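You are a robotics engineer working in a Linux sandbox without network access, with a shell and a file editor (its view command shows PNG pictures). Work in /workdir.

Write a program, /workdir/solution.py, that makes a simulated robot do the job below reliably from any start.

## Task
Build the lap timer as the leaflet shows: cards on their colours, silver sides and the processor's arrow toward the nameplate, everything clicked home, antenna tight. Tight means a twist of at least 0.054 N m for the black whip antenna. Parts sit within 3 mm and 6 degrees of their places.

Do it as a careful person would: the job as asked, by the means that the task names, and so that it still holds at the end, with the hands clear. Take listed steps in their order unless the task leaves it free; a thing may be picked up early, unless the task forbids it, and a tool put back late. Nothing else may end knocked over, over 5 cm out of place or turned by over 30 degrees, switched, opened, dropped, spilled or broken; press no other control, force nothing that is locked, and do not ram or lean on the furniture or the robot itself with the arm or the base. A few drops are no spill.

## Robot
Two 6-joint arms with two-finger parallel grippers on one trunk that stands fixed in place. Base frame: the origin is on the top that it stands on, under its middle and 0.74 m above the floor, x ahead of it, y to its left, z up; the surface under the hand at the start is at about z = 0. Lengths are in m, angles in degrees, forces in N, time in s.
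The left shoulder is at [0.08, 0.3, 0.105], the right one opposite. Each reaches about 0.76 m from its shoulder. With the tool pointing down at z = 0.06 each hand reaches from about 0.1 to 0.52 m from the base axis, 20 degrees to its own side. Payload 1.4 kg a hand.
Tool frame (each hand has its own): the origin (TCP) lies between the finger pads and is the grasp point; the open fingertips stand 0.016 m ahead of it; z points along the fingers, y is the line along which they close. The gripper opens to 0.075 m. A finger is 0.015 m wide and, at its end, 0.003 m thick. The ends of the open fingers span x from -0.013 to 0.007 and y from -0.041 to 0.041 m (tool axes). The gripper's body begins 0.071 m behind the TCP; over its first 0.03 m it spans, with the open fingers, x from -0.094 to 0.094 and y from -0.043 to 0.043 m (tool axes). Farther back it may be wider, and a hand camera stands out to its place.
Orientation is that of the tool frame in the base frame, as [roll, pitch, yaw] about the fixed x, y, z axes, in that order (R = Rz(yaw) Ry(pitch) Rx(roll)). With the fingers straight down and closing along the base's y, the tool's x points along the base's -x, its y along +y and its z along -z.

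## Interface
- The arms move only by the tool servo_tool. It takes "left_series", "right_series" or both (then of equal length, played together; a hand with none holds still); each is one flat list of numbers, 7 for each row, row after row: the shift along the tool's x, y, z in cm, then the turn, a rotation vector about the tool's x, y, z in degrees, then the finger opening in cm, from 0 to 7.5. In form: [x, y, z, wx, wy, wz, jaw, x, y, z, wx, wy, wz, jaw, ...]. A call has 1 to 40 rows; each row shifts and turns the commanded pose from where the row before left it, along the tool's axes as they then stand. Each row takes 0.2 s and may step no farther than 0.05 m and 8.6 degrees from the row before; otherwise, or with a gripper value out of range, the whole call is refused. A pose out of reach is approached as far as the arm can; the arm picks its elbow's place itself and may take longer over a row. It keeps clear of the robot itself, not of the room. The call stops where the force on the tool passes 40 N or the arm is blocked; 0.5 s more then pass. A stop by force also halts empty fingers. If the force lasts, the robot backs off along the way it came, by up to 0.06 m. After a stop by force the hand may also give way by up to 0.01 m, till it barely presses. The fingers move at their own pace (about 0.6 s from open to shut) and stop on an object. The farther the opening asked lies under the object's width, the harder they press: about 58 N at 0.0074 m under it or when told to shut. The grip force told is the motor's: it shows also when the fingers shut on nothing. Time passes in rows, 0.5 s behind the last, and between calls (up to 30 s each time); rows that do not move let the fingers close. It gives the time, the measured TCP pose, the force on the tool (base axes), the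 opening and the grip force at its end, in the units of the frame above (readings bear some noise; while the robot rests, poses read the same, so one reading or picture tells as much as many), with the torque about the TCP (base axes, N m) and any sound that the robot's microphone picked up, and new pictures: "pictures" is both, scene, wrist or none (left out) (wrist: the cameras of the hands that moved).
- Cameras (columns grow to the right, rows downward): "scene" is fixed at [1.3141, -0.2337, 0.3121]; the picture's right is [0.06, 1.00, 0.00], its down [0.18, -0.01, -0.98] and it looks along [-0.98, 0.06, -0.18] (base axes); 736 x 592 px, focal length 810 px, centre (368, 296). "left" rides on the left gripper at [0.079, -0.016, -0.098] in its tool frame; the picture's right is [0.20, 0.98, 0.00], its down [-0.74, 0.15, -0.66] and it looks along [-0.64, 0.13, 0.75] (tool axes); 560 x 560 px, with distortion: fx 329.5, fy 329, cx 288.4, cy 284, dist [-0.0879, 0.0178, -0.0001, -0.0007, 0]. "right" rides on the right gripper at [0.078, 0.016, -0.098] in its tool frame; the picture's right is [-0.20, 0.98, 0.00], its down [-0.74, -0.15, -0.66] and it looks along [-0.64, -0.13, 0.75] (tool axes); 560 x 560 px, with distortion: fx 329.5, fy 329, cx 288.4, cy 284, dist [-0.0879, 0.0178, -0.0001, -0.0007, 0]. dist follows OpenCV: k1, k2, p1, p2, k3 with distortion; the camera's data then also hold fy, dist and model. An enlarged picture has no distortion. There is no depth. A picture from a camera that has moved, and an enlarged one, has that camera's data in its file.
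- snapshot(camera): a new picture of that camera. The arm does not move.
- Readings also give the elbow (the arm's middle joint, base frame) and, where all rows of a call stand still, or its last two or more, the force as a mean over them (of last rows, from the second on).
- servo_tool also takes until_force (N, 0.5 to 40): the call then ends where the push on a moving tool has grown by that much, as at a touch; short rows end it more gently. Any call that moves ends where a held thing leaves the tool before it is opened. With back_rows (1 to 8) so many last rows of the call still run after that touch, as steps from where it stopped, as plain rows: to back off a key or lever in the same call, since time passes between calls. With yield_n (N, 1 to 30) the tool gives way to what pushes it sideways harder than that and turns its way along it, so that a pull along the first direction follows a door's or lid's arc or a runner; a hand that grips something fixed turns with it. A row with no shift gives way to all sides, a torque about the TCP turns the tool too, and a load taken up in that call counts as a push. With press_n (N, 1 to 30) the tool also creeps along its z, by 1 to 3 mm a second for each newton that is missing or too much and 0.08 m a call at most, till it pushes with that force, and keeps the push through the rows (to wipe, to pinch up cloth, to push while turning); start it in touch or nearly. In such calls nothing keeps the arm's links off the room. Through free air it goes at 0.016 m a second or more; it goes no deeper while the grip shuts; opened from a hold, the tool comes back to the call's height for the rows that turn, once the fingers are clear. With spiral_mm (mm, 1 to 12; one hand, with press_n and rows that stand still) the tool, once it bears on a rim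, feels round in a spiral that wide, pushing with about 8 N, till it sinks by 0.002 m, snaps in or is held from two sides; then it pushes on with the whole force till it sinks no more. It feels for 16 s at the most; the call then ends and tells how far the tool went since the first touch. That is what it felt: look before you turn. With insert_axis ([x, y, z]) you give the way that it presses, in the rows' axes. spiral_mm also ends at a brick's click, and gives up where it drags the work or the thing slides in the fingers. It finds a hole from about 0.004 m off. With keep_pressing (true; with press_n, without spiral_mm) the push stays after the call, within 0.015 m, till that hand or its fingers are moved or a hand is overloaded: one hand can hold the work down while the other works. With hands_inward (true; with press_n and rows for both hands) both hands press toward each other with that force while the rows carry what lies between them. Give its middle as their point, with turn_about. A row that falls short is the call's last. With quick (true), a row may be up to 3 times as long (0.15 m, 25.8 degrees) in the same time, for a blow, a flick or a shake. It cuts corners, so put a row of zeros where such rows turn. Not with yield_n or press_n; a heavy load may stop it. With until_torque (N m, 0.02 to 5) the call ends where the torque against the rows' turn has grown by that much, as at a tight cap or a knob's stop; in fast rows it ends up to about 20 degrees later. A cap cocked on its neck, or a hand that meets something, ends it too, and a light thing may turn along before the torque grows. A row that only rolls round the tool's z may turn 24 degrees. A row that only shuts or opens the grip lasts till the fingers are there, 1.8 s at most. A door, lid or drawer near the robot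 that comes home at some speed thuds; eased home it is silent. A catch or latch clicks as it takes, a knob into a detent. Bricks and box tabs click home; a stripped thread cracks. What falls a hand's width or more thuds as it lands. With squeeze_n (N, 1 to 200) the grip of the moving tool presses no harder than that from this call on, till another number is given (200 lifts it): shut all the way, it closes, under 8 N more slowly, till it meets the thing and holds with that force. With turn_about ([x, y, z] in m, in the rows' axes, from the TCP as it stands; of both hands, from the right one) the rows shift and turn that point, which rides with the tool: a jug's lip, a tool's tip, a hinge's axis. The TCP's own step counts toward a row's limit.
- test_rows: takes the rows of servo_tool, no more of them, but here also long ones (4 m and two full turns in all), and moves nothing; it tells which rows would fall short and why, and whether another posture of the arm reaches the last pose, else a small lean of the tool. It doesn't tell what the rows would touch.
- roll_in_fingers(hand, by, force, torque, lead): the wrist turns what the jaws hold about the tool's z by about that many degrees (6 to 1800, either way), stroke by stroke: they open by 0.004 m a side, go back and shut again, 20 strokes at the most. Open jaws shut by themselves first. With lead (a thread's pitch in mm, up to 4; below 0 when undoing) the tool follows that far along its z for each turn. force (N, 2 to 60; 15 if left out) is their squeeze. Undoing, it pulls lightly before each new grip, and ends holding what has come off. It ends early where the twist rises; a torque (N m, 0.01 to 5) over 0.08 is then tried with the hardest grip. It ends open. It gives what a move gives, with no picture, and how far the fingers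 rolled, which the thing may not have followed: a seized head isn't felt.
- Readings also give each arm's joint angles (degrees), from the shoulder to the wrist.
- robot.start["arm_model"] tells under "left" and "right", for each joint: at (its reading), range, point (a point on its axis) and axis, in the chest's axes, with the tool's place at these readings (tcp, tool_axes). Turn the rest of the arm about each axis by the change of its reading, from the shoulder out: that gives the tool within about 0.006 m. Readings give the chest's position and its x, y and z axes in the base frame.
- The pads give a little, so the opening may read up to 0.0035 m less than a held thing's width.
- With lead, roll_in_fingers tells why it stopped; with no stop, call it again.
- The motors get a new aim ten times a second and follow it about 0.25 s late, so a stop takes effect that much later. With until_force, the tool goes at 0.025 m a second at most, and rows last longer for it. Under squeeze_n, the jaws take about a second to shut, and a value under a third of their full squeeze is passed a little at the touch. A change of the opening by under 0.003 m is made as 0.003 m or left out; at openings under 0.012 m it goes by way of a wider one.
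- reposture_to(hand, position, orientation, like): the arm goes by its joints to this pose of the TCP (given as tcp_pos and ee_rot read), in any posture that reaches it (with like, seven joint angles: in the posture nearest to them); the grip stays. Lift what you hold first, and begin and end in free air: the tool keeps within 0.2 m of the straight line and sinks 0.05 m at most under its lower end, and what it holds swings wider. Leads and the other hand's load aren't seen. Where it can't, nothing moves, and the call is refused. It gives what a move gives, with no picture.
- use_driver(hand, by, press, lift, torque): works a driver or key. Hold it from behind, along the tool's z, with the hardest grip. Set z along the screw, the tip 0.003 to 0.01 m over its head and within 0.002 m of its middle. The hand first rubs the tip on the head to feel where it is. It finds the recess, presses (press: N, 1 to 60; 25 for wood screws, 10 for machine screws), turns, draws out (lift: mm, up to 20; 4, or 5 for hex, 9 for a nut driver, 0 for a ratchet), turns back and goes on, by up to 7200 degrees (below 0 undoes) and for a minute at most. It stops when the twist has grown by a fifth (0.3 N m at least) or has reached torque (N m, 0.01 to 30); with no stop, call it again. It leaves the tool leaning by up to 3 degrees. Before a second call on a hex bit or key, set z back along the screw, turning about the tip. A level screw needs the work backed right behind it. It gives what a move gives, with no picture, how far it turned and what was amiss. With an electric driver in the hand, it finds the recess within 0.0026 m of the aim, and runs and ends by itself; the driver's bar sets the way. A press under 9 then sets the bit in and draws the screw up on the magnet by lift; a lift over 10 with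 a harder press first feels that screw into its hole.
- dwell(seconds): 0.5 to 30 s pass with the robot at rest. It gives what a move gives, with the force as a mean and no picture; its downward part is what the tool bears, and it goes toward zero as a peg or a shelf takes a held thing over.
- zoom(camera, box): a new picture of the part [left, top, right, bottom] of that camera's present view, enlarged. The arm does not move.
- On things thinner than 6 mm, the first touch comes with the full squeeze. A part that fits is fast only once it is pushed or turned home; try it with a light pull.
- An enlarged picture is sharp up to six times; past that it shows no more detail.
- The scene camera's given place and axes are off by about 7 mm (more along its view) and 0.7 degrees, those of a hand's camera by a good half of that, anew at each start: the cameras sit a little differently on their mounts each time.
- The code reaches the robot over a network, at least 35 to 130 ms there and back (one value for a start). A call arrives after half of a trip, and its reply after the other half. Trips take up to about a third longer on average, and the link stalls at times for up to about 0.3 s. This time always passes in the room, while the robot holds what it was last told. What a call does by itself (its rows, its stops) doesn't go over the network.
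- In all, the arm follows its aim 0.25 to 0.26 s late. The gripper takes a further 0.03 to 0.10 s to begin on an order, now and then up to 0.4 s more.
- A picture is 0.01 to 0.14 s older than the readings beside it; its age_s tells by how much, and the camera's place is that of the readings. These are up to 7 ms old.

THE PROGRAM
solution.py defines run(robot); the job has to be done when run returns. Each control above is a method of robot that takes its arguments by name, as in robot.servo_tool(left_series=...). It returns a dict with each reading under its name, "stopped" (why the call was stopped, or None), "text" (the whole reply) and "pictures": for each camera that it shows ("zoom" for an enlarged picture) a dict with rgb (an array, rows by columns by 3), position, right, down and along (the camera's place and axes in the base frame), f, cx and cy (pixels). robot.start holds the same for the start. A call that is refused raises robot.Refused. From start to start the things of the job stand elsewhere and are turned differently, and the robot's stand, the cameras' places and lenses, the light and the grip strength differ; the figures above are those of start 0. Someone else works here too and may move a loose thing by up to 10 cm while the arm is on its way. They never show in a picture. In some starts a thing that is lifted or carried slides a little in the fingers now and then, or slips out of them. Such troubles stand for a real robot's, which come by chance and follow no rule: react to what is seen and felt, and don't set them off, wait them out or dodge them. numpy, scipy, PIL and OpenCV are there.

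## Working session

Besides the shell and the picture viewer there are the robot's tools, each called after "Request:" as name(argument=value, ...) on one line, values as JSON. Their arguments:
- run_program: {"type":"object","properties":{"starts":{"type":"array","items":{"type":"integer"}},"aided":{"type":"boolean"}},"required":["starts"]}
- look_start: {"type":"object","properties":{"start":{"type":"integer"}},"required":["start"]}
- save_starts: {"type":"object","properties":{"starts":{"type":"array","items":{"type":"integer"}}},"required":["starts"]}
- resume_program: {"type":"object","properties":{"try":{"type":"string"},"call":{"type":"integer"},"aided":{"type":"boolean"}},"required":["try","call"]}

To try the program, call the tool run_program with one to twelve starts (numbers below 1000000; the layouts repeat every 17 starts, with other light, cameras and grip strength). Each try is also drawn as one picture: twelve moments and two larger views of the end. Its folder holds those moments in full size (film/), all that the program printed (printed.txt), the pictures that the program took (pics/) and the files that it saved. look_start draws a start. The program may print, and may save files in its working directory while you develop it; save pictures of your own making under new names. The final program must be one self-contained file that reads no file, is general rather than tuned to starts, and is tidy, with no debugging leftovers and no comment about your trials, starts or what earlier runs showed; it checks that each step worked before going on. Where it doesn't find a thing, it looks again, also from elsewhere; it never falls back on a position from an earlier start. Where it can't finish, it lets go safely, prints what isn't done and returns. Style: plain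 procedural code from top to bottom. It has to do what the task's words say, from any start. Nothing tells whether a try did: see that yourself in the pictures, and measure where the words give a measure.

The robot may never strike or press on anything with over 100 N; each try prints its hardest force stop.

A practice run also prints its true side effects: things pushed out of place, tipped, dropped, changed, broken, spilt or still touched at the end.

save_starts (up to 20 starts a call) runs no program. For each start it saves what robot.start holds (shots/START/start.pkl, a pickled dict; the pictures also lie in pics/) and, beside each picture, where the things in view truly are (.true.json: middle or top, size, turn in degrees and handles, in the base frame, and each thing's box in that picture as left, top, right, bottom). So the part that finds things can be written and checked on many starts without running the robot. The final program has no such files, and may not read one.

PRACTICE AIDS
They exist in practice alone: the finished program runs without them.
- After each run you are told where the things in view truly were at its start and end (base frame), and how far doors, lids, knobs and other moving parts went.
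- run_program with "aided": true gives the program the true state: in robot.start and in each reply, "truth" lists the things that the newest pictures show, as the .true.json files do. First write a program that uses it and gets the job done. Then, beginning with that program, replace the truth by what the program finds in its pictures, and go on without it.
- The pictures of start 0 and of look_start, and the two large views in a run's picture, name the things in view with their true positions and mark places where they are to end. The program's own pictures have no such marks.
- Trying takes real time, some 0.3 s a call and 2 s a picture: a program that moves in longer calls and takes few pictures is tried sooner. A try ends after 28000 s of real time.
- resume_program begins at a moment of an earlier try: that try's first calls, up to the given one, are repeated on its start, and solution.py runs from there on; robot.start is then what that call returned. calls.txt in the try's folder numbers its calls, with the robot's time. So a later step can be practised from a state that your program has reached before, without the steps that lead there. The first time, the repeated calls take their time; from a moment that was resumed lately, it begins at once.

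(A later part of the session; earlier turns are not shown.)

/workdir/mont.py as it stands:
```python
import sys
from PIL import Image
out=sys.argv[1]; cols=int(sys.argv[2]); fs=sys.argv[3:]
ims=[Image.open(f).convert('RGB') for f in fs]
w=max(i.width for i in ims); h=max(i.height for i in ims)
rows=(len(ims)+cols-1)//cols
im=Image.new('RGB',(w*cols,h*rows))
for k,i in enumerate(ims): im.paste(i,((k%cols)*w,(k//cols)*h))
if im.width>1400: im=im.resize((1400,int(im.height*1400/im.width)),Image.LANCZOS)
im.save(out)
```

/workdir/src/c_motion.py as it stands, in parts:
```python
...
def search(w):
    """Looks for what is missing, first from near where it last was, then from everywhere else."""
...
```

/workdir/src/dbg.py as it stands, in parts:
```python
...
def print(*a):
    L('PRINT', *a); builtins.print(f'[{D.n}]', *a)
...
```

```bash
cd /workdir; cat lg.sh; grep ^calibrate runs/036*/log.txt; ./lg.sh 036_start88 360 470 | cut -c1-260
```

```text
#!/bin/bash
# lg.sh run from to [pattern-to-drop]
awk -v a=$2 -v b=$3 '{ if (match($0,/#[0-9]+/)) n=substr($0,RSTART+1,RLENGTH-1)+0; if (n>=a && n<=b) print }' /workdir/runs/$1/log.txt | grep -v settled | grep -vE "${4:-zzzz}" | sed -E 's/^ +//; s/ +/ /g; s/\[ /[/g; s/-0\.( |\])/0\1/g; s/\.( |\])/\1/g; s/, .insert_axis.: [^}]*//' | cut -c1-190
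runs/036_start71/log.txt:calibrate [0.83] [-3.8  1.3  8.9 -0.1 -0.   0. ]
runs/036_start73/log.txt:calibrate [0.72] [-0.2 -1.  -0.7  0.  -0.  -0. ]
runs/036_start80/log.txt:calibrate [0.65, 0.62, 0.69] [-4.5  0.8 11.4  0.1 -0.  -0.1]
runs/036_start85/log.txt:calibrate [0.76] [-1.7 -6.7  6.3 -0.1 -0.   0.1]
runs/036_start86/log.txt:calibrate [0.81] [ 6.8 -1.5 -1.9 -0.1 -0.   0.1]
runs/036_start87/log.txt:calibrate [0.77] [ 0.8  2.6 -0.4 -0.2  0.   0.1]
runs/036_start88/log.txt:calibrate [0.79] [ 4.3 -1.9  2.7 -0.1 -0.   0.1]
runs/036_start89/log.txt:calibrate [0.84] [ 3.7  2.1 -1.1 -0.1 -0.   0.1]
runs/036_start90/log.txt:calibrate [0.69] [ 5.1  4.  -0.5 -0.  -0.   0.1]
runs/036_start91/log.txt:calibrate [0.64, 0.63, 0.77] [-1.3 -4.2  4.5  0.2 -0.  -0.1]
runs/036_start92/log.txt:calibrate [0.79] [ 1.1  3.2  1.3 -0.2 -0.   0.1]
runs/036_start94/log.txt:calibrate [0.79] [ 0.8 -0.8  0.   0.  -0.   0. ]
#360 look log stick d2 dr0.15 q 0.90 OK [0.5 -0.4 0.1 -0.2 0.3 0.8] | inbase est [81.3 -26 40.2] true [81.2 -25.6 40 ] yaw 0.8/1.0 tilt 0.4/1
PRINT The log stick is home.
>move_part ('antenna', True) @360
>plan_move antenna 
grasp [7.1 0 63.1] lean 45 z[-7.1 0 -7.1] w10 -> base (81,24,20 h0 s0)
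>grip antenna 
>travel (329,155,101 h-88 s135) 
#361 t418 2r [-7.6 0.3 -19.3 -5.2 -2.1 2 ] j46 -> (212,-140,114 h160 s157) g46.0 F[0.2 -0.5 -0.8] Mz0.01 sl24 
#362 t422 17r [-168.6 136.6 131.6 -47.6 -4.9 -101.7] j46 -> (322,146,97 h-88 s136) g46.0 F[-3.4 -4.6 -1.9] Mz-0.07 sl51 
#363 t423 2r [0.2 0.2 4.2 -0.3 -0.3 -0.1] j46 -> (322,151,97 h-88 s135) g46.0 F[-1.2 -0.9 0.9] Mz0.02 sl51 
#364 look parts stand d5 dr1.00 q 0.47 0.59 0.66 0.66 0.66 0.66 0.66 OK [-2.2 -9.3 4.9 -2.2 0.4 -0.4] | err [10.2 -2.1 0 ] yaw -1.7 tilt 0.0/0
#365 look antenna d2 dr0.15 q 0.87 OK [0.4 -0.2 2.3 -0.1 0.4 -0.1] | err [12.5 -2.6 1.7] yaw -91.8 tilt 0.4/0
#366 t425 3r [-1.2 6.6 19.6 -1.6 0 2.4] j46 -> (314,165,82 h-91 s135) g46.0 F[-1.5 -2.5 -1.4] Mz0.01 sl49 
#367 look antenna d1 dr0.29 q 0.85 OK [0.6 -0.9 1.1 -0.1 0.1 0 ] | err [12.6 -2.7 2 ] yaw -91.8 tilt 0.5/0
>close_in antenna 
#368 t426 4r [-2.2 -1 19.2 0.1 -0.4 0.3] j46 -> (312,178,71 h-92 s135) g46.0 F[-1.2 -2.5 -0.7] Mz0.04 sl47 
#369 look antenna d1 dr0.26 q 0.84 OK [-0.1 -0.5 0.4 0 0 0 ] | err [12.6 -2.7 2.1] yaw -91.8 tilt 0.5/0
#370 t427 1r [0 0 0 0 0 0] j0 -> (313,180,72 h-91 s135) g9.2 F[-1.1 -2.2 -0.4] Mz0.00 sl47 
>lift antenna 
#371 t429 6r [-11.3 1.3 -11.2 0 0 0 ] j0 -> (313,180,82 h-92 s135) g8.8 F[-1.2 -1.9 -0.8] Mz0.02 sl44 
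#372 t430 3r [-10.5 1.3 -10.6 0 0 0 ] j0 -> (313,180,96 h-92 s135) g8.8 F[-0.3 -0.4 -1.3] Mz0.04 sl41 
#373 look antenna d2 dr0.28 q 0.84 0.84 0.86 0.80 OK [0.4 -0.7 0.1 0.2 -0.5 0 ] | inbase est [94.1 -370 85.2] true [92.8 -370.8 83 ] yaw 109.3/-160.0 tilt 0.6/1
>plan_move antenna 
grasp [6.9 0.4 64.3] lean 46 z[-7.2 -0.1 -7 ] w10 -> base (81,24,20 h0 s0)
>put antenna 
>travel (216,-185,141 h163 s134) 
#374 t432 5r [-16.8 34.5 -70.1 1.5 -3.2 -1.9] j0 -> (285,140,160 h-89 s132) g8.8 F[6.6 6.6 2.6] Mz0.09 sl50 
#375 t438 26r [147.2 -157.9 -153.8 57.3 -12.3 97.8] j0 -> (198,-193,172 h148 s134) g8.8 F[1.2 0.8 2.7] Mz0.06 sl13 
#376 t440 4r [20.7 1.9 27.4 10.5 1.4 -8.7] j0 -> (204,-191,140 h159 s137) g8.8 F[-1.2 0.8 -0.3] Mz-0.09 sl11 
#377 t440 2r [1.4 3.9 -0.4 -0.7 0.4 -0.5] j0 -> (204,-187,138 h160 s137) g8.8 F[-0.4 -0.6 0.4] Mz-0.03 sl12 
#378 look base d5 dr1.00 q 0.82 OK [-12 3.2 -0.9 0.8 1.2 2.2] | err [11.8 -4 -0.1] yaw 0.6 tilt 0.0/0
#379 look antenna d2 dr0.15 q 0.72 0.73 0.70 0.66 OK [0 0 0 0 0 0] | inbase est [91.5 19.7 130.8] true [89.8 20.6 130 ] yaw -2.1/88.0 tilt 1.2/0
#380 t443 5r [9 -3.4 24.4 -1.4 -0.9 -1.9] j0 -> (212,-192,114 h162 s137) g8.8 F[-0.8 1 0.8] Mz-0.02 sl22 
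#381 look base d1 dr0.29 q 0.79 OK [-0.7 1.3 0.5 0.1 0.2 -0.4] | err [11.8 -4.2 -0.1] yaw 0.4 tilt 0.0/0
#381 look antenna d2 dr0.15 q 0.45 0.49 0.43 0.44 0.45 0.47 0.46 0.39 0.31 0.23 0.23 OK [-0.4 0.3 2.7 0 0.1 0 ] | inbase est [81.8 22.1 110.7] true [81 22.2 107 ] yaw 0.5/91.0 tilt 0.9/0
#382 t445 4r [13.5 -2.2 15.7 0.6 -0.8 0.2] j0 -> (211,-194,93 h162 s136) g8.8 F[1.6 -3.3 -2.1] Mz0.06 sl26 
#383 look base d1 dr0.25 q 0.73 0.74 OK [1.4 -1.4 0 -0.2 -0.1 0.2] | err [11.6 -3.8 -0.1] yaw 0.5 tilt 0.0/0
#383 look antenna d2 dr0.15 q 0.46 0.46 0.45 0.45 0.52 0.46 0.48 0.39 0.34 0.32 0.27 OK [0 0 0 0 0 0] | inbase est [80.2 25.3 89.3] true [79.9 26 86 ] yaw -0.0/90.0 tilt 0.1/1
#384 t447 2r [3.6 1.1 2.5 0 0 0 ] j0 -> (211,-192,89 h162 s136) g8.8 F[1.6 -0.8 0.6] Mz0.02 sl27 
#385 look base d1 dr0.17 q 0.73 0.73 OK [0.1 0.1 0 0 0 0.1] | err [11.5 -3.9 -0.1] yaw 0.5 tilt 0.0/0
#385 look antenna d2 dr0.15 q 0.48 0.44 0.41 0.47 0.42 0.37 0.44 0.30 0.28 0.24 0.24 OK [0 0 0 0 0 0] | inbase est [80.6 23.4 85.5] true [79.5 23.8 82 ] yaw -0.1/90.0 tilt 0.2/1
#386 t449 2r [1.4 -0.7 0.7 0 0.1 -0.2] j0 -> (210,-193,87 h162 s136) g8.8 F[0.6 0.2 0 ] Mz0.00 sl27 
#387 look base d1 dr0.16 q 0.72 0.72 OK [-0.1 -0.1 0 0 0 0 ] | err [11.5 -3.9 -0.1] yaw 0.6 tilt 0.0/0
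#387 look antenna d2 dr0.15 q 0.49 0.47 0.51 0.50 0.45 0.40 0.51 0.36 0.28 0.22 0.23 OK [0 0 0 0 0 0] | inbase est [81.7 24.1 83.5] true [81.4 24.4 80 ] yaw -0.1/90.0 tilt 0.1/1
#388 t451 2r [-0.1 0.1 0.8 0 0 -0.1] j0 -> (211,-192,87 h162 s136) g8.8 F[0.8 -0.8 0 ] Mz0.03 sl27 
#389 look base d1 dr0.16 q 0.73 0.73 OK [-0.6 0.5 0.2 0 0 -0.2] | err [11.8 -4.1 -0.1] yaw 0.5 tilt 0.0/0
#389 look antenna d2 dr0.15 q 0.36 0.36 0.39 0.46 0.34 0.28 0.38 0.23 0.26 0.15 0.21 FAIL [0 0 0 0 0 0] | inbase est [81.4 23.2 83 ] true [80.7 23.2 80 ] yaw 0.1/90.0 tilt 0.1/1
#390 look antenna d2 dr0.15 q 0.47 0.47 0.37 0.47 0.44 0.44 0.51 0.18 0.23 0.18 0.19 OK [0 0 0 0 0 0] | inbase est [81.4 23.3 82.9] true [80.7 23.2 80 ] yaw 0.1/90.0 tilt 0.1/1
#391 t454 2r [-0.3 -0.8 0.1 0.1 0.1 0.1] j0 -> (211,-194,86 h163 s137) g8.8 F[-0.8 -0.2 -0.4] Mz0.00 sl27 
#392 look base d1 dr0.17 q 0.73 0.73 OK [-0.2 0.5 -0.5 0 0 -0.1] | err [11.9 -4.3 -0.1] yaw 0.4 tilt 0.0/0
#392 look antenna d2 dr0.15 q 0.46 0.46 0.48 0.49 0.45 0.40 0.50 0.31 0.28 0.24 0.26 OK [0 0 0 0 0 0] | inbase est [80.6 24.7 82.6] true [80.2 25.1 79 ] yaw 0.2/90.0 tilt 0.5/1
#393 t456 2r [0.1 0.5 -0.6 -0.2 -0.1 0.5] j0 -> (211,-193,86 h162 s137) g8.8 F[0.3 0 -0.8] Mz0.03 sl27 
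#394 look base d1 dr0.16 q 0.75 0.74 OK [0.7 -0.9 0.2 0 0 0.2] | err [11.6 -3.9 -0.1] yaw 0.5 tilt 0.0/0
#394 look antenna d2 dr0.15 q 0.46 0.46 0.52 0.49 0.44 0.39 0.44 0.34 0.31 0.22 0.19 OK [0 0 0 0 0 0] | inbase est [80.6 24.4 82.6] true [80.2 25.1 79 ] yaw -0.2/90.0 tilt 0.1/1
#395 t458 5r [8 0.2 7.8 -0.1 -0.1 -0.1] j0 -> (211,-193,82 h162 s136) g8.8 F[-1.3 -0.2 5.2] Mz0.04 sl29 
#396 t459 3r [-4.5 0.1 -4.8 0 0 0 ] j0 -> (211,-193,82 h162 s136) g8.8 F[1.1 0.3 0 ] Mz0.03 sl29 
#397 look base d1 dr0.18 q 0.71 0.71 OK [-0.7 -0.1 0.4 0 0 -0.4] | err [11.9 -3.9 -0.1] yaw 0.2 tilt 0.0/0
#397 look antenna d2 dr0.15 q 0.51 0.44 0.47 0.47 0.43 0.43 0.50 0.22 0.28 0.19 0.25 OK [0 0 0 0 0 0] | inbase est [81.3 24.2 78.2] true [80.5 24.1 75 ] yaw 0.6/90.0 tilt 0.4/0
#398 t462 4r [4.3 0.1 4.9 0.7 0.2 0.2] j0 -> (211,-192,82 h162 s136) g8.8 F[-1.4 -1.5 4.4] Mz0.12 sl29 
#399 t464 8r [0 0 0 0 0 0] j0 -> (212,-191,82 h161 s136) g8.8 F[-2.8 -0.1 4 ] Mz0.03 sl29 
#400 t465 3r [-4.3 0.1 -4.5 0 0 0 ] j0 -> (212,-191,82 h161 s136) g8.8 F[-1.5 -1.3 -1.1] Mz0.04 sl29 
#401 look base d1 dr0.17 q 0.72 0.71 OK [-0.6 -0.7 -0.1 0 0 -0.6] | err [11.3 -4.5 -0.1] yaw 0.8 tilt 0.0/0
#401 look antenna d2 dr0.15 q 0.45 0.49 0.48 0.47 0.45 0.45 0.43 0.25 0.27 0.27 0.26 OK [0 0 0 0 0 0] | inbase est [81.4 24.2 78.2] true [80.3 24.6 75 ] yaw 0.5/91.0 tilt 0.5/0
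PRINT antenna: the antenna has not gone in
>back_off 
#402 t468 5r [-13.8 0.3 -14.5 0 0 0 ] j0 -> (211,-193,100 h162 s137) g8.8 F[0.2 -0.9 -1.5] Mz0.02 sl23 
>move_part ('antenna', True) @402
>plan_move antenna 
grasp [7.2 0.2 61.6] lean 46 z[-7.2 -0.1 -7 ] w10 -> base (81,24,20 h0 s0)
>put antenna 
>travel (220,-187,138 h163 s134) 
#403 t469 2r [-24.1 2.4 -23.5 -0.2 -0.2 0.4] j0 -> (213,-192,134 h161 s136) g8.8 F[0.2 2.3 2.7] Mz0.01 sl17 
#404 t470 2r [0.6 0.9 -0.4 0.1 0.1 0.1] j0 -> (212,-192,134 h161 s136) g8.8 F[1 -1.7 -0.2] Mz-0.01 sl16 
#405 look base d5 dr0.39 q 0.76 OK [0.9 0.3 -0.5 0.1 0.1 0.8] | err [11.4 -3.3 -0.1] yaw 0.5 tilt 0.0/0
#406 look antenna d2 dr0.15 q 0.50 0.51 0.55 0.51 0.51 0.37 0.61 0.36 0.51 0.21 0.29 OK [0 0 0 0 0 0] | inbase est [80.1 23.2 130.7] true [80.1 21.9 127 ] yaw -0.5/89.0 tilt 0.3/0
#407 t472 4r [16.7 -1.2 16.2 -0.2 0.1 -0.6] j0 -> (211,-191,113 h161 s136) g8.8 F[-0.7 1.6 2.4] Mz0.00 sl21 
#408 look base d1 dr0.24 q 0.76 OK [0 0.2 -0.2 0 0 -0.1] | err [11.4 -3.3 -0.1] yaw 0.4 tilt 0.0/0
#408 look antenna d2 dr0.15 q 0.51 0.52 0.55 0.55 0.52 0.49 0.55 0.33 0.31 0.26 0.37 OK [0 0 0 0 0 0] | inbase est [80.6 23.4 109.1] true [81 22.2 106 ] yaw -0.5/89.0 tilt 0.2/0
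#409 t474 4r [13.5 -0.9 13.6 -0.2 0 -0.5] j0 -> (211,-192,94 h162 s136) g8.8 F[0.8 0.7 2 ] Mz-0.04 sl25 
#410 look base d1 dr0.24 q 0.73 0.73 OK [0.4 0.7 0.4 -0.1 0 -0.2] | err [11.2 -3.5 -0.1] yaw 0.4 tilt 0.0/0
#410 look antenna d2 dr0.15 q 0.44 0.46 0.42 0.50 0.43 0.48 0.42 0.35 0.28 0.22 0.25 OK [0 0 0 0 0 0] | inbase est [80.4 23.9 90.2] true [80.7 23.2 87 ] yaw 0.4/90.0 tilt 0.1/0
#411 t476 2r [4 -0.3 3.3 0.2 0 0.4] j0 -> (210,-192,89 h162 s136) g8.8 F[0.3 0.3 1.3] Mz0.04 sl26 
#412 look base d1 dr0.18 q 0.72 0.72 OK [0.4 -0.9 0.4 0 0 0.2] | err [11.1 -3.2 -0.1] yaw 0.5 tilt 0.0/0
#412 look antenna d2 dr0.15 q 0.49 0.49 0.43 0.46 0.47 0.43 0.50 0.32 0.37 0.23 0.18 OK [0 0 0 0 0 0] | inbase est [80.8 24.1 85.6] true [80.7 23.2 82 ] yaw -0.3/89.0 tilt 0.2/0
#413 t479 6r [10 -0.2 10.1 -0.3 -0.1 -0.1] j0 -> (210,-192,82 h162 s136) g9.2 F[-0.9 1.4 8.4] Mz0.05 sl28 
#414 t480 3r [-4.2 0.1 -4.4 0 0 0 ] j0 -> (210,-191,82 h162 s136) g8.8 F[-0.3 -1.7 -1.8] Mz0.04 sl28 
#415 look base d1 dr0.20 q 0.73 0.73 OK [-0.3 -0.7 -0.4 0 -0.1 -0.2] | err [11.3 -3.9 -0.1] yaw 0.3 tilt 0.0/0
#415 look antenna d2 dr0.15 q 0.48 0.51 0.39 0.48 0.49 0.45 0.44 0.17 0.31 0.25 0.27 OK [0 0 0 0 0 0] | inbase est [81.4 24.3 78.1] true [80.7 23.2 75 ] yaw 0.6/90.0 tilt 0.4/0
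#416 t483 4r [4.3 0.2 4.9 0.6 0.3 0.4] j0 -> (211,-191,82 h162 s136) g8.8 F[-4 0.3 7.5] Mz-0.02 sl28 
#417 t485 8r [0 0 0 0 0 0] j0 -> (212,-190,82 h162 s136) g8.8 F[-3.2 -0.2 6.8] Mz0.04 sl29 
#418 t486 3r [-4.3 0.1 -4.5 0 0 0 ] j0 -> (212,-189,82 h161 s136) g8.8 F[-1.1 0 0.8] Mz0.04 sl29 
#419 look base d1 dr0.17 q 0.69 0.69 OK [-1.3 -0.5 0.1 0 0 -0.9] | err [11 -4.7 -0.1] yaw 0.6 tilt 0.0/0
#419 look antenna d2 dr0.15 q 0.43 0.45 0.48 0.43 0.44 0.39 0.41 0.29 0.27 0.20 0.23 OK [0 0 0 0 0 0] | inbase est [81.3 24.2 78.2] true [80.6 23.6 75 ] yaw 1.1/90.0 tilt 0.7/0
PRINT antenna: the antenna has not gone in
>back_off 
#420 t489 5r [-13.9 0.3 -14.4 0 0 0 ] j0 -> (212,-191,98 h162 s136) g8.8 F[0.1 -0.4 -1 ] Mz0.01 sl24 
>move_part ('antenna', False) @420
>plan_move antenna 
grasp [7.2 0.2 61.6] lean 46 z[-7.2 -0.1 -7 ] w10 -> parts stand (-68,0,6 h0 s0)
>put antenna 
>travel (326,188,125 h-88 s134) 
#421 t492 7r [-42.8 1.2 -44.9 -17.2 -4 16.3] j0 -> (206,-199,158 h140 s128) g8.8 F[-0.1 -0.7 -3.6] Mz0.02 sl24 
#422 t498 25r [-150.4 179.2 149.1 -53.9 19 -96.8] j0 -> (290,136,187 h-89 s133) g8.8 F[-3.4 -3.3 -1.1] Mz-0.10 sl44 
#423 t500 5r [15 -30.9 78.4 -2.4 3.1 1.4] j0 -> (318,186,123 h-90 s135) g8.8 F[-8 -8.3 -4.3] Mz-0.08 sl32 
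#424 t500 2r [3.3 1.9 -0.1 0 0.2 0.3] j0 -> (316,184,117 h-91 s136) g8.8 F[0.3 -0.2 -0.5] Mz-0.03 sl34 
#425 look parts stand d5 dr1.00 q 0.00 0.00 0.00 0.00 0.00 0.00 0.00 FAIL [0 0 0 0 0 0] | err [10.2 -2.1 0 ] yaw -1.7 tilt 0.0/0
#426 look parts stand d15 dr1.00 q 0.00 0.00 0.00 0.00 0.00 0.00 0.00 FAIL [0 0 0 0 0 0] | err [10.2 -2.1 0 ] yaw -1.7 tilt 0.0/0
PRINT antenna: the parts stand is not where it was
>back_off 
#427 t502 5r [-13.9 1.4 -14.3 0 0 0 ] j0 -> (317,184,142 h-90 s135) g8.8 F[-2 -2.3 -0.7] Mz0.04 sl28 
>search @427
>travel (266,-5,300 h-125 s135) 
#428 t505 11r [47.5 8.1 -249 26.5 -0.8 26.8] j0 -> (264,-13,292 h-126 s136) g8.8 F[2.5 3 4.5] Mz0.08 sl25 
#429 t506 2r [1.1 -0.4 -1.3 0.3 0.1 0.2] j0 -> (264,-16,291 h-127 s137) g8.8 F[1.3 1.9 3.2] Mz0.00 sl24 
#431 find parts stand q 0.41 0.30 0.00 0.40 
>travel (163,-18,270 h-110 s147) 
#432 t508 4r [67.9 81.8 -15.5 -8.9 12.2 -11.8] j0 -> (161,-28,266 h-111 s148) g9.2 F[2.8 2.7 4.9] Mz-0.02 sl13 
#433 t509 2r [1 -1 0.2 -0.2 0.3 0.1] j0 -> (160,-29,265 h-112 s149) g8.8 F[0.2 0.6 0.4] Mz0.01 sl13 
#436 find parts stand q 0.12 0.00 0.04 0.05 0.18 0.21 0.17 0.17 
>travel (177,-79,230 h-118 s158) 
#437 t511 3r [63 -37.5 7.9 4 10.5 7.5] j0 -> (174,-91,227 h-119 s159) g8.8 F[0.2 2.2 2 ] Mz-0.07 sl8 
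#438 t512 2r [-0.1 -0.8 0.4 -0.2 0.1 0.1] j0 -> (174,-92,226 h-120 s160) g8.8 F[-0.3 1.1 0.5] Mz0.00 sl8 
#439 look card stand d4 dr1.00 q 0.79 OK [-0.1 -0.5 1.7 -0.2 0.4 0.1] | err [7.8 -1.2 -0.7] yaw -1.3 tilt 0.0/0
#442 find parts stand q 0.04 0.05 0.22 0.04 0.16 0.20 0.07 0.14 
>travel (290,-107,270 h-140 s147) 
#443 t515 6r [-60.6 -99.8 -19.9 8.6 -12.1 19.4] j0 -> (280,-119,263 h-142 s149) g8.8 F[-3.7 -0.5 -3 ] Mz-0.01 sl13 
#444 t516 2r [-3.7 -0.7 -0.2 0.1 -0.7 -0.2] j0 -> (285,-118,266 h-142 s148) g8.8 F[-2.5 -0.9 -4.3] Mz-0.03 sl13 
#445 look leaflet d4 dr1.00 q 0.74 0.74 OK [3.4 -5.9 -1.1 -0.5 -0.3 -0.3] | err [8.3 0.1 -0.5] yaw -0.9 tilt 0.0/0
#447 find parts stand q 0.72 0.66 0.60 0.21 FOUND (333,131,0 h-87 s0) | err [15.5 2.2 0 ] yaw -1.0 tilt 0.0/0
>move_part ('antenna', True) @447
>plan_move antenna 
grasp [7.2 0.2 61.6] lean 46 z[-7.2 -0.1 -7 ] w10 -> base (81,24,20 h0 s0)
>put antenna 
>travel (219,-186,138 h163 s134) 
#448 t521 19r [131.4 -53.5 70.9 32.3 -11.2 49.4] j0 -> (214,-195,142 h160 s137) g8.8 F[2.8 -2.1 -0.6] Mz0.05 sl17 
#449 t522 2r [-0.1 -2.7 -0.4 0.9 0.2 -0.1] j0 -> (211,-200,140 h161 s137) g9.2 F[0.3 -0.6 0 ] Mz0.03 sl15 
#450 look base d5 dr1.00 q 0.45 0.77 OK [2.4 -6.1 -8.2 0.5 0.6 -0.2] | err [12.3 -1.5 -0.1] yaw 0.2 tilt 0.0/0
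#451 look antenna d2 dr0.15 q 0.68 0.69 0.66 0.56 OK [1 -0.1 0.1 0 -0.5 0 ] | inbase est [78.1 34.5 136.3] true [77.4 34.1 133 ] yaw -0.1/89.0 tilt 1.3/1
#452 t525 5r [21.8 9.8 19 -0.2 -1.3 0.1] j0 -> (212,-190,114 h161 s136) g9.2 F[0 -0.1 0.8] Mz-0.01 sl20 
#453 look base d1 dr0.28 q 0.79 OK [0.1 -0.3 -0.1 0 0.1 0.1] | err [12.2 -1.4 -0.1] yaw 0.3 tilt 0.0/0
#453 look antenna d2 dr0.15 q 0.54 0.54 0.62 0.55 0.62 0.54 0.62 0.37 0.31 0.24 0.21 OK [0 0 0 0 0 0] | inbase est [80.3 24.1 110.1] true [78.4 24 107 ] yaw -0.1/89.0 tilt 0.3/0
#454 t527 4r [14.5 -0.3 14 0.1 -0.3 -0.2] j0 -> (211,-190,93 h161 s136) g9.2 F[0.4 -1.5 0.4] Mz0.01 sl25 
#455 look base d1 dr0.24 q 0.74 0.74 OK [0.9 -0.5 0.3 -0.1 -0.1 0 ] | err [12 -1.2 -0.1] yaw 0.3 tilt 0.0/0
#455 look antenna d2 dr0.15 q 0.53 0.53 0.58 0.50 0.52 0.50 0.45 0.38 0.27 0.21 0.32 OK [0 0 0 0 0 0] | inbase est [80 24.6 89.2] true [79.4 24.3 86 ] yaw -0.1/89.0 tilt 0.0/0
#456 t529 2r [3.6 0.3 2.3 0 -0.1 0 ] j0 -> (211,-188,89 h161 s136) g9.2 F[1.2 -0.1 -0.7] Mz0.02 sl26 
#457 look base d1 dr0.17 q 0.75 OK [0.2 0 0 0 0 0.1] | err [11.9 -1.3 -0.1] yaw 0.3 tilt 0.0/0
#457 look antenna d2 dr0.15 q 0.45 0.45 0.37 0.40 0.48 0.28 0.32 0.17 0.28 0.22 0.24 OK [0 0 0 0 0 0] | inbase est [81.1 23.1 84.9] true [79.7 23.3 82 ] yaw -0.0/89.0 tilt 0.1/0
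#458 t531 2r [0.7 -1 0.7 0 0 -0.1] j0 -> (211,-189,88 h161 s136) g8.8 F[1 0.1 0.7] Mz0.01 sl26 
#459 look base d1 dr0.16 q 0.77 OK [-0.1 0.2 -0.2 0 0 0 ] | err [11.9 -1.4 -0.1] yaw 0.3 tilt 0.0/0
#459 look antenna d2 dr0.15 q 0.46 0.46 0.45 0.40 0.46 0.41 0.46 0.37 0.32 0.23 0.25 OK [0 0 0 0 0 0] | inbase est [81.2 23.8 83.9] true [79.7 23.3 81 ] yaw -0.0/89.0 tilt 0.1/0
#460 t534 6r [8.6 -0.4 9 -0.1 0 0 ] j0 -> (210,-190,82 h161 s136) g8.8 F[-1.7 1.8 6.9] Mz0.03 sl28 
#461 t535 3r [-4.4 0.1 -4.5 0 0 0 ] j0 -> (211,-190,82 h161 s136) g8.8 F[-0.6 -0.6 -0.1] Mz0.08 sl28 
#462 look base d1 dr0.18 q 0.73 0.73 OK [-1.2 0.3 0.3 0 0 -0.3] | err [11.4 -1.6 -0.1] yaw 0.1 tilt 0.0/0
#462 look antenna d2 dr0.15 q 0.51 0.43 0.46 0.48 0.45 0.45 0.46 0.20 0.29 0.26 0.25 OK [0 0 0 0 0 0] | inbase est [81.8 24.2 78.2] true [81.6 23.9 75 ] yaw 0.6/89.0 tilt 0.2/0
#463 t537 4r [4.1 0.1 5.2 0.5 0.1 0.3] j0 -> (211,-189,82 h161 s136) g9.2 F[-3 -1 7.2] Mz0.02 sl27 
#464 t539 8r [0 0 0 0 0 0] j0 -> (212,-188,82 h161 s135) g8.8 F[-3.7 1 5.5] Mz-0.03 sl28 
#465 t540 3r [-4.4 0.1 -4.4 0 0 0 ] j0 -> (212,-188,82 h161 s135) g8.8 F[-1.8 -0.6 2.9] Mz-0.13 sl28 
#466 look base d1 dr0.17 q 0.72 0.72 OK [-1.1 -0.8 0.1 0 0 -0.6] | err [11 -2.3 -0.1] yaw 0.7 tilt 0.0/0
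#466 look antenna d2 dr0.15 q 0.42 0.40 0.41 0.42 0.42 0.38 0.44 0.22 0.29 0.17 0.27 OK [0 0 0 0 0 0] | inbase est [81.9 24.1 78.1] true [81.5 24.4 75 ] yaw 0.9/90.0 tilt 0.6/0
PRINT antenna: the antenna has not gone in
>back_off 
#467 t543 5r [-14 0.3 -14.3 0 0 0 ] j0 -> (210,-191,99 h161 s136) g8.8 F[0.4 -1.4 -2 ] Mz-0.01 sl22 
>move_part ('antenna', True) @467
>plan_move antenna 
grasp [6.8 0.3 61.5] lean 46 z[-7.2 -0.1 -6.9] w10 -> base (81,24,20 h0 s0)
>put antenna 
>travel (220,-181,138 h162 s134) 
#468 t544 3r [-25.3 3.3 -23.6 -0.2 0 0.5] j0 -> (213,-188,134 h160 s136) g8.8 F[0.5 -2.6 -2.7] Mz0.04 sl16 
#469 t545 2r [-0.1 -0.3 0.4 0.4 0.1 0.1] j0 -> (214,-188,135 h160 s136) g8.8 F[-0.8 -1.6 -1.5] Mz-0.01 sl16 
#470 look base d5 dr0.41 q 0.78 OK [-0.3 0.6 -0.5 0.2 0.1 0.3] | err [11.9 -2.5 -0.1] yaw -0.1 tilt 0.0/0
```

```bash
cd /workdir; ls runs/036_start88/ | grep -E 'v03(6|7|8|9)|v04(0|1)' | tr '\n' ' '; python3 mont.py pics/m.png 3 runs/036_start88/v0365_antenna.jpg runs/036_start88/v0373_antenna.jpg runs/036_start88/v0379_antenna.jpg runs/036_start88/v0381_antenna2.jpg runs/036_start88/v0397_antenna2.jpg runs/036_start88/v0397_base.jpg; ./lg.sh 036_start88 470 520 | grep -E 'antenna|PRINT|>' | cut -c1-200
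```

```text
v0360_logstick.jpg v0364_partsstand.jpg v0365_antenna.jpg v0367_antenna.jpg v0369_antenna.jpg v0373_antenna.jpg v0378_base.jpg v0379_antenna.jpg v0381_antenna2.jpg v0381_base.jpg v0383_antenna2.jpg v0383_base.jpg v0385_antenna2.jpg v0385_base.jpg v0387_antenna2.jpg v0387_base.jpg v0389_antenna2.jpg v0389_base.jpg v0390_antenna.jpg v0392_antenna2.jpg v0392_base.jpg v0394_antenna2.jpg v0394_base.jpg v0397_antenna2.jpg v0397_base.jpg v0401_antenna2.jpg v0401_base.jpg v0405_base.jpg v0406_antenna.jpg v0408_antenna2.jpg v0408_base.jpg v0410_antenna2.jpg v0410_base.jpg v0412_antenna2.jpg v0412_base.jpg v0415_antenna2.jpg v0415_base.jpg v0419_antenna2.jpg v0419_base.jpg #471 look antenna d2 dr0.15 q 0.69 0.72 0.71 0.74 OK [0 0 0 0 0 0] | inbase est [79.8 22.6 131.6] true [79 22.1 128 ] yaw -0.3/88.0 tilt 0.3/0
#472 t548 5r [17.6 -1.8 16.4 0 0 -0.4] j0 -> (213,-190,112 h160 s136) g9.2 F[-0.6 1.9 1.1] Mz0.01 sl20 
#473 look antenna d2 dr0.15 q 0.69 0.68 0.60 0.66 OK [0 0 0 0 0 0] | inbase est [80.2 25 108.8] true [79.4 24.3 105 ] yaw -0.4/88.0 tilt 0.1/0
#474 t550 4r [13.7 0.8 12.9 -0.3 0 -0.2] j0 -> (212,-189,94 h160 s136) g8.8 F[0.6 0.3 1.3] Mz0.01 sl24 
#475 look antenna d2 dr0.15 q 0.58 0.58 0.52 0.47 0.58 0.58 0.56 0.39 0.32 0.24 0.31 OK [0 0 0 0 0 0] | inbase est [79.8 24.1 90.2] true [79.4 24.3 87 ] yaw -0.2/88.0 tilt 0.1/0
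#476 t551 2r [4.5 -0.1 2.9 -0.2 0.1 -0.1] j0 -> (212,-189,89 h161 s136) g9.2 F[1 -0.8 0.8] Mz0.01 sl25 
#477 look antenna d2 dr0.15 q 0.58 0.58 0.60 0.53 0.61 0.57 0.53 0.34 0.28 0.28 0.28 OK [0 0 0 0 0 0] | inbase est [80.4 24.5 84.9] true [79.4 24.3 82 ] yaw -0.2/88.0 tilt 0.2/0
#478 t553 2r [1.1 0.3 0.2 -0.2 0 0 ] j0 -> (210,-188,87 h161 s136) g8.8 F[0.4 0.3 1.3] Mz0.01 sl26 
#479 look antenna d2 dr0.15 q 0.40 0.40 0.43 0.43 0.44 0.24 0.37 0.30 0.30 0.18 0.23 OK [0 0 0 0 0 0] | inbase est [82.1 23.5 83.1] true [81.9 22.9 80 ] yaw 0.3/88.0 tilt 0.1/0
#480 t555 2r [-0.6 -0.5 0.8 0.2 0.1 0.3] j0 -> (211,-188,87 h161 s136) g8.8 F[0.1 0.3 -0.4] Mz0.00 sl26 
#481 look antenna d2 dr0.15 q 0.45 0.46 0.49 0.45 0.43 0.32 0.48 0.14 0.27 0.17 0.24 OK [0 0 0 0 0 0] | inbase est [82.1 23.7 82.9] true [81.6 23.9 80 ] yaw 0.3/88.0 tilt 0.2/0
#482 t557 2r [-0.8 -0.3 0.6 0.1 0.1 0.3] j0 -> (212,-188,87 h160 s136) g8.8 F[-1.3 -0.2 0.4] Mz0.00 sl26 
#483 look antenna d2 dr0.15 q 0.53 0.53 0.51 0.55 0.54 0.38 0.55 0.17 0.31 0.22 0.24 OK [0 0 0 0 0 0] | inbase est [81.2 23.5 82.9] true [80.6 23.6 80 ] yaw -0.1/88.0 tilt 0.1/0
#484 t559 5r [7.8 -0.7 8.3 0 0.1 -0.1] j0 -> (211,-189,82 h160 s136) g9.2 F[-2.3 1.7 7.7] Mz-0.02 sl28 
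#485 t560 3r [-4.4 0.1 -4.6 0 0 0 ] j0 -> (212,-188,82 h161 s136) g8.8 F[-0.3 -0.4 1.3] Mz0.05 sl28 
#486 look antenna d2 dr0.15 q 0.48 0.45 0.46 0.45 0.45 0.46 0.49 0.23 0.28 0.26 0.29 OK [0 0 0 0 0 0] | inbase est [81.7 24.2 78.1] true [80.6 23.6 75 ] yaw 0.6/88.0 tilt 0.2/0
#487 t563 4r [4 0.1 5.1 0.6 0.1 0.3] j0 -> (212,-187,82 h161 s136) g8.8 F[-3.1 0.2 5.3] Mz0.07 sl28 
#488 t565 8r [0 0 0 0 0 0] j0 -> (213,-187,82 h160 s136) g8.8 F[-3.5 0.1 6 ] Mz-0.02 sl28 
#489 t566 3r [-4.4 0.1 -4.5 0 0 0 ] j0 -> (213,-187,82 h160 s136) g8.8 F[-1.8 -0.3 1 ] Mz0.07 sl28 
#490 look antenna d2 dr0.15 q 0.44 0.40 0.45 0.43 0.43 0.31 0.39 0.22 0.26 0.27 0.23 FAIL [0 0 0 0 0 0] | inbase est [81.8 24.1 78.1] true [81.5 24.4 75 ] yaw 1.1/89.0 tilt 0.5/0
#491 look antenna d2 dr0.15 q 0.44 0.46 0.40 0.44 0.42 0.34 0.50 0.20 0.26 0.26 0.20 OK [0.4 0.3 -2.4 0.2 -0.6 0 ] | inbase est [81.6 23.7 75.6] true [81.8 23.4 75 ] yaw 1.2/89.0 tilt 0.5/0
>let_go 
#492 t569 1r [0 0 0 0 0 0] j23 -> (214,-186,82 h160 s136) g22.8 F[-1.6 -1.2 -0.1] Mz0.04 sl28 
#493 t570 4r [-0.3 -1.2 -17.8 0.3 -0.2 0 ] j23 -> (201,-188,93 h160 s136) g22.8 F[0.3 -0.5 -1 ] Mz0.01 sl20 
#494 t572 3r [-8.7 -0.8 -20.5 0.2 -0.2 0 ] j23 -> (194,-186,114 h160 s136) g22.8 F[1.5 -1.2 -0.5] Mz0.03 sl13 
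#496 look antenna d2 dr0.15 q 0.66 0.67 OK [0.2 -0.1 1.2 0 0.3 0 ] | inbase est [81.4 24.1 73.4] true [80.8 23.1 75 ] yaw -0.0/89.0 tilt 0.3/0
>screw_home @496
>travel (226,-181,136 h-48 s180) 
#497 t579 29r [-17.2 -92.6 -70.2 -24.2 -4.8 -145 ] j40 -> (196,-204,199 h-49 s159) g39.6 F[1.1 1.3 0.3] Mz-0.07 sl6 
#498 t580 4r [3 -12.9 70.3 -23.4 2.9 0.6] j40 -> (216,-187,136 h-50 s177) g39.6 F[-0.4 -0.2 1.5] Mz0.01 sl6 
#499 t581 2r [-0.3 -0.6 2.6 -0.3 -0.4 0 ] j40 -> (217,-186,134 h-50 s177) g39.6 F[-0.5 1.3 1.5] Mz-0.05 sl6 
#501 look antenna d2 dr0.15 q 0.79 OK [0.2 0.2 0.9 -0.4 -0.6 0 ] | inbase est [80.9 24.5 74 ] true [80.8 23.1 75 ] yaw -0.0/89.0 tilt 0.5/0
>close_in base 
#502 t584 8r [4.6 0.2 48 -0.3 0.2 1 ] j40 -> (217,-188,86 h-51 s177) g39.6 F[-0.1 0.2 0.7] Mz0.00 sl17 
#504 t586 2r [0.9 1.3 0.7 -0.2 0 0.2] j40 -> (216,-190,84 h-51 s177) g39.6 F[0.3 1.2 1.5] Mz0.02 sl17 
#506 t587 1r [0 0 0 0 0 0] j0 -> (216,-190,84 h-51 s177) g8.4 F[-0.3 0.7 0.3] Mz0.00 sl17 
#507 t594 24r [-6.9 3.4 -3.5 -0.8 -0.8 192 ] j0 {'until_torque': 0.15} -> (217,-182,86 h117 s176) g8.4 F[-0.4 1.2 0 ] Mz0.07 sl17 
#508 t595 1r [0 0 0 0 0 0] j40 -> (218,-183,87 h117 s176) g40.4 F[0.1 1.7 -0.4] Mz-0.03 sl17 
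#509 t600 24r [6.1 -3.9 1.5 0.7 0.5 -191.8] j40 -> (219,-190,86 h-52 s177) g40.4 F[0.9 0.2 1.1] Mz-0.09 sl17 
>close_in base 
#511 t602 2r [-1.5 2.8 0.9 -0.3 -0.2 -0.5] j40 -> (216,-191,85 h-51 s176) g40.4 F[-2.9 -1.3 -2 ] Mz-0.05 sl17 
#513 t603 1r [0 0 0 0 0 0] j0 -> (216,-190,85 h-51 s177) g8.4 F[0.8 0.1 0.6] Mz0.00 sl17 
#514 t610 24r [-7.2 3.4 -3.5 -0.9 -0.8 192 ] j0 {'until_torque': 0.15} -> (217,-183,87 h118 s177) g8.4 F[2.3 2.2 0 ] Mz0.08 sl17 
#515 t611 1r [0 0 0 0 0 0] j40 -> (216,-184,87 h117 s176) g40.4 F[-0.9 0.3 -0.7] Mz0.01 sl17 
#516 t616 24r [5.9 -2.5 1.5 0.5 0.6 -191.3] j40 -> (218,-190,87 h-52 s177) g40.4 F[-1.3 -0.8 -1.5] Mz-0.08 sl17 
>close_in base 
#518 t618 2r [-0.9 2.3 1.5 -0.4 -0.2 -0.5] j40 -> (216,-191,86 h-51 s177) g40.4 F[0.9 0 0 ] Mz-0.02 sl17 
#520 t620 2r [-0.3 0.8 1.2 0 0 0 ] j40 -> (215,-192,85 h-51 s176) g40.4 F[1.4 0.7 0.5] Mz-0.03 sl17 
```

View /workdir/pics/m.png

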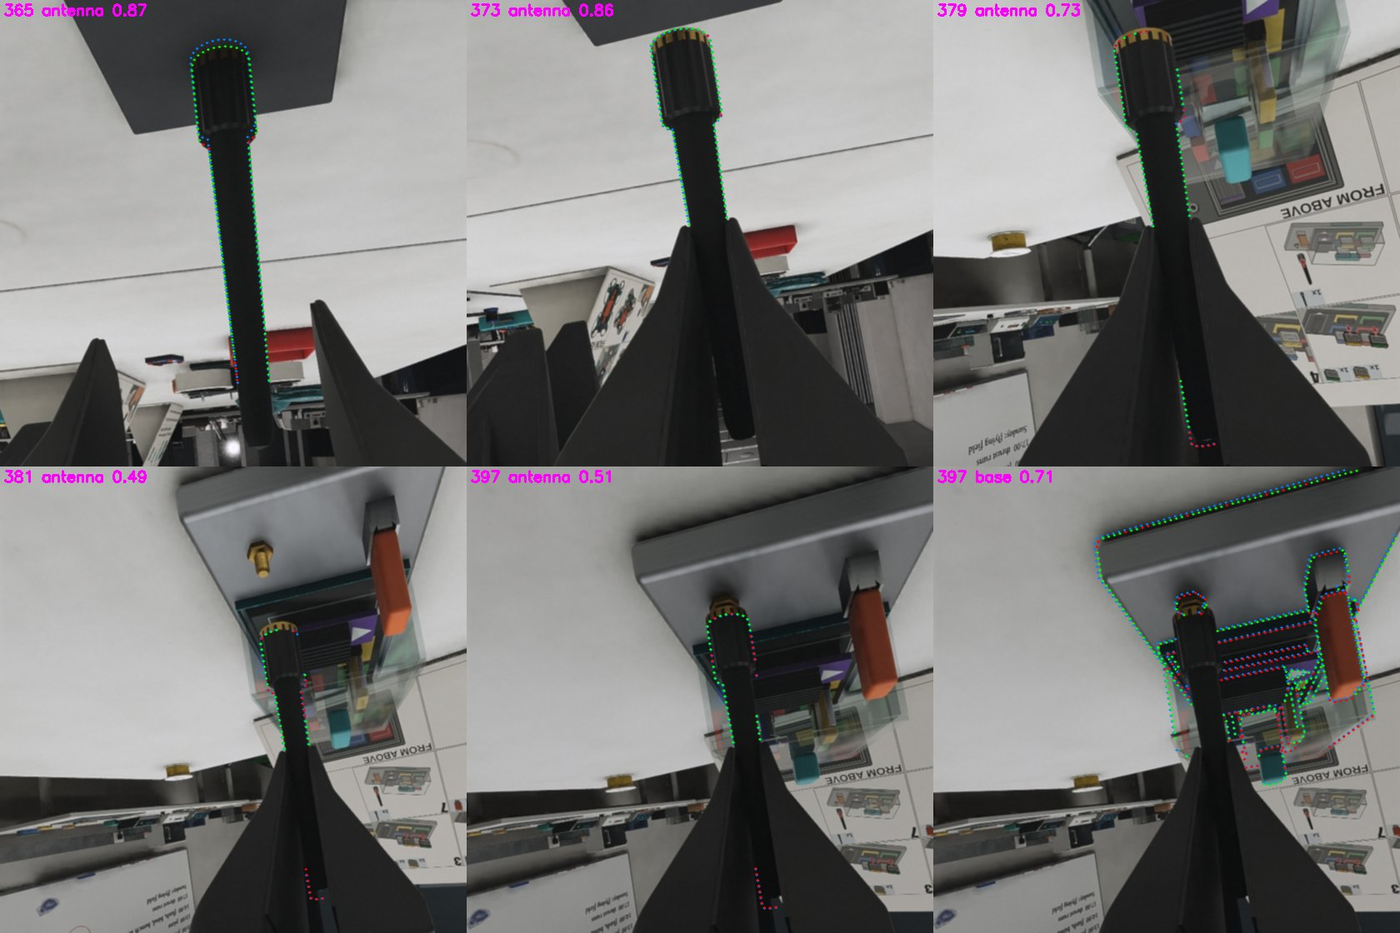

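```bash
cd /workdir; ls runs/036_start88/pics | sed -n '1,5p'; ls runs/036_start88/pics | grep -E '^(373|379|365|369)' ; cat src/t_fit.py
```

```text
000_left.json
000_left.png
000_right.json
000_right.png
000_scene.json
365_zoom.json
365_zoom.png
369_zoom.json
369_zoom.png
373_zoom.json
373_zoom.png
379_zoom.json
379_zoom.png
"""replay saved measurements. t_fit.py all run... | one run call[:name] ..."""
import sys,os,glob,json,pickle,numpy as np,cv2
from types import SimpleNamespace as NS
import main as m
np.set_printoptions(precision=1,suppress=True,linewidth=200)
TN={'base':'timer base','card stand':'receiver stand','parts stand':'small parts stand','leaflet':'leaflet','processor':'purple processor board','cover':'clear cover','log stick':'orange log stick','antenna':'black whip antenna',**{c+' card':c+' receiver card' for c in m.SLOTS}}
def picmap(run):
    R=f'/workdir/runs/{run}'; calls=[int(l.split()[0]) for l in open(R+'/calls.txt') if l.split()[-1]=='zoom']
    fs=sorted(glob.glob(R+'/pics/*_zoom.png'),key=lambda f:int(os.path.basename(f).split('_')[0]))
    return dict(zip(calls[-len(fs):],fs))
def shot(f):
    s=json.load(open(f[:-4]+'.json')); s['rgb']=cv2.imread(f)[...,::-1].copy(); return s
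def load(run,pk,pm):
    st,name,doubt,truth=pickle.load(open(pk,'rb')); n=int(os.path.basename(pk).split('_')[0])
    w=NS(**{'troubles':0,'usual_error':np.eye(4),**st}); w.robot=NS(zoom=lambda **k:{'pictures':{'zoom':shot(pm[n])}})
    return w,name,doubt,truth,n
FITS=[]; _fit=m.fit
def fit(view,T,solids,others,expected,leeway):
    r=_fit(view,T,solids,others,expected,leeway); FITS.append((view,solids,others,expected,*r)); return r
m.fit=fit
def overlay(tag):
    view,solids,others,expected,seen,q=max(FITS,key=lambda f:f[-1])
    im=np.clip(view.rgb,0,255).astype(np.uint8)[...,::-1].copy()
    for P,col in ((expected,(255,128,0)),(seen,(0,0,255))):
        e=m.outline(view,P,solids,others,7)
        if P is seen and len(e.points): off,sh=m.edge_offsets(view,e,3); ok=sh&(np.abs(off)<1.5)
        for i,p in enumerate(e.pixels): cv2.circle(im,tuple((p*16).astype(int)),14,(0,255,0) if P is seen and ok[i] else col,-1,cv2.LINE_AA,4)
    cv2.putText(im,f'{tag} {q:.2f}',(4,18),0,0.6,(255,0,255),2); return im
def err(w,name,truth):
    t=truth.get(TN[name]); T=m.pose_of(w,name); pts=m.corners(m.SHAPES[name]); c=m.apply(T,(pts.min(0)+pts.max(0))[None]/2)
    if not t: return np.full(4,np.nan)
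    if name!='base' and w.carrier[name] in ('base','hand'):
        b=truth[TN['base']]; B=m.shift(*b['centre'][:2])@m.spin(2,b['yaw']); e=m.apply(np.linalg.inv(m.pose_of(w,'base')),c)[0]
        if np.abs(e[:2]).max()>0.11 or w.drift>0.3: return np.full(4,np.nan)
        return np.r_[(e-m.apply(np.linalg.inv(B),np.array([t['centre']]))[0])*1000,m.slant(T)-t['tilt']]
    return np.r_[np.nan,np.nan,np.nan,m.slant(T)-t['tilt']]
def one(run,pk,pm):
    w,name,doubt,truth,n=load(run,pk,pm); FITS.clear(); view=m.picture(w); before=np.linalg.inv(m.tool_pose(w))@m.pose_of(w,name)
    ok=m.measure(w,view,name,doubt)
    d=m.twist(np.linalg.inv(before)@np.linalg.inv(m.tool_pose(w))@m.pose_of(w,name))*(1e3,1e3,1e3,1,1,1)
    return NS(run=run,n=n,name=name,carrier=w.carrier[name],ok=ok,q=max(f[-1] for f in FITS),qs=[round(float(f[-1]),2) for f in FITS],d=d,e=err(w,name,truth),w=w)
if __name__=='__main__':
    if sys.argv[1]=='one':
        ims=[]
        for a in sys.argv[2:]:
            if 'start' in a: run=a; pm=picmap(run); continue
            for pk in sorted(glob.glob(f"/workdir/runs/{run}/st/{a.split(':')[0]}_{(a.split(':')+[''])[1]}*.pkl")):
                r=one(run,pk,pm); print(r.n,r.name,r.carrier,r.ok,r.qs,r.d,r.e); ims.append(overlay(f'{r.n} {r.name}'))
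        while len(ims)%3: ims.append(ims[0]*0)
        im=np.vstack([np.hstack(ims[i:i+3]) for i in range(0,len(ims),3)]); cv2.imwrite('/workdir/pics/m.png',cv2.resize(im,None,fx=1400/im.shape[1],fy=1400/im.shape[1],interpolation=cv2.INTER_AREA))
    else:
        out=[]
        for run in sys.argv[3:]:
            pm=picmap(run)
            for pk in glob.glob(f'/workdir/runs/{run}/st/*.pkl'):
                if os.path.basename(pk).split('_')[1][0]=='f': continue
                r=one(run,pk,pm); del r.w; out.append(r)
        pickle.dump(out,open(sys.argv[2],'wb'))
```

```bash
cd /workdir; python3 -c "
import cv2,numpy as np
ims=[]
for f,b in (('runs/036_start88/pics/373_zoom.png',(190,10,330,150)),('runs/036_start88/pics/379_zoom.png',(180,10,320,150)),('runs/036_start88/pics/365_zoom.png',(200,20,340,160))):
    im=cv2.imread(f); print(im.shape); ims.append(cv2.resize(np.clip((im[b[1]:b[3],b[0]:b[2]]/255.)**0.6*255,0,255).astype(np.uint8),None,fx=3.3,fy=3.3,interpolation=cv2.INTER_CUBIC))
cv2.imwrite('pics/m.png',np.hstack(ims))"; cat src/fitall.sh src/t_cmp.py; grep -h 'look antenna' runs/03[456]*/log.txt | grep inbase | python3 -c "
import sys,re,numpy as np
E=[]
for l in sys.stdin:
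    m=re.search(r'est \[(.*?)\] true \[(.*?)\]',l); e=np.array(m[1].split(),float); t=np.array(m[2].split(),float)
    if abs(t[0]-81)<5 and abs(t[1]-24)<5 and t[2]<100: E.append(e-t)
E=np.array(E); print(len(E),E.mean(0),E.std(0),np.percentile(E[:,2],[1,10,25,50,75,90,99]))"
```

```text
(560, 560, 3)
(560, 560, 3)
(560, 560, 3)
#!/bin/bash
# fitall.sh tag run...
cd /workdir/src; t=$1; shift; rm -f /tmp/fit_${t}_*; printf '%s\n' "$@" | OMP_NUM_THREADS=1 xargs -P2 -I{} python3 t_fit.py all /tmp/fit_${t}_{}.pkl {}
import sys,pickle,glob,numpy as np
np.set_printoptions(precision=1,suppress=True,linewidth=200)
def L(t): return {(r.run,r.n,r.name):r for f in glob.glob(f'/tmp/fit_{t}_*.pkl') for r in pickle.load(open(f,'rb'))}
A,B=L(sys.argv[1]),L(sys.argv[2]); ks=sorted(set(A)&set(B))
cls=lambda r:(r.name.split()[-1] if 'stand' not in r.name else 'stand',r.carrier.split()[-1])
import warnings; warnings.simplefilter('ignore')
for c in sorted({cls(A[k]) for k in ks}):
    kk=[k for k in ks if cls(A[k])==c]
    print(c,len(kk),*(f"| fail {sum(not X[k].ok for k in kk)} q {np.mean([X[k].q for k in kk]):.2f} e{np.nanmean(np.abs([X[k].e for k in kk]),0)}" for X in (A,B)))
n=0
for k in ks:
    a,b=A[k],B[k]
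    if a.ok!=b.ok or np.abs(a.d-b.d).max()>float(sys.argv[3]):
        n+=1
        if n<40: print(k[0][4:],k[1],k[2][:6],a.carrier[:5],f'{a.q:.2f}',a.d,a.e[3].round(),'|',f'{b.q:.2f}',b.d,b.e[3].round())
print(n)
278 [-0.2         0.03741007  0.21294964] [0.97641246 0.80821087 1.48875084] [-2.623 -1.7   -0.9    0.25   1.     2.49   3.523]
```

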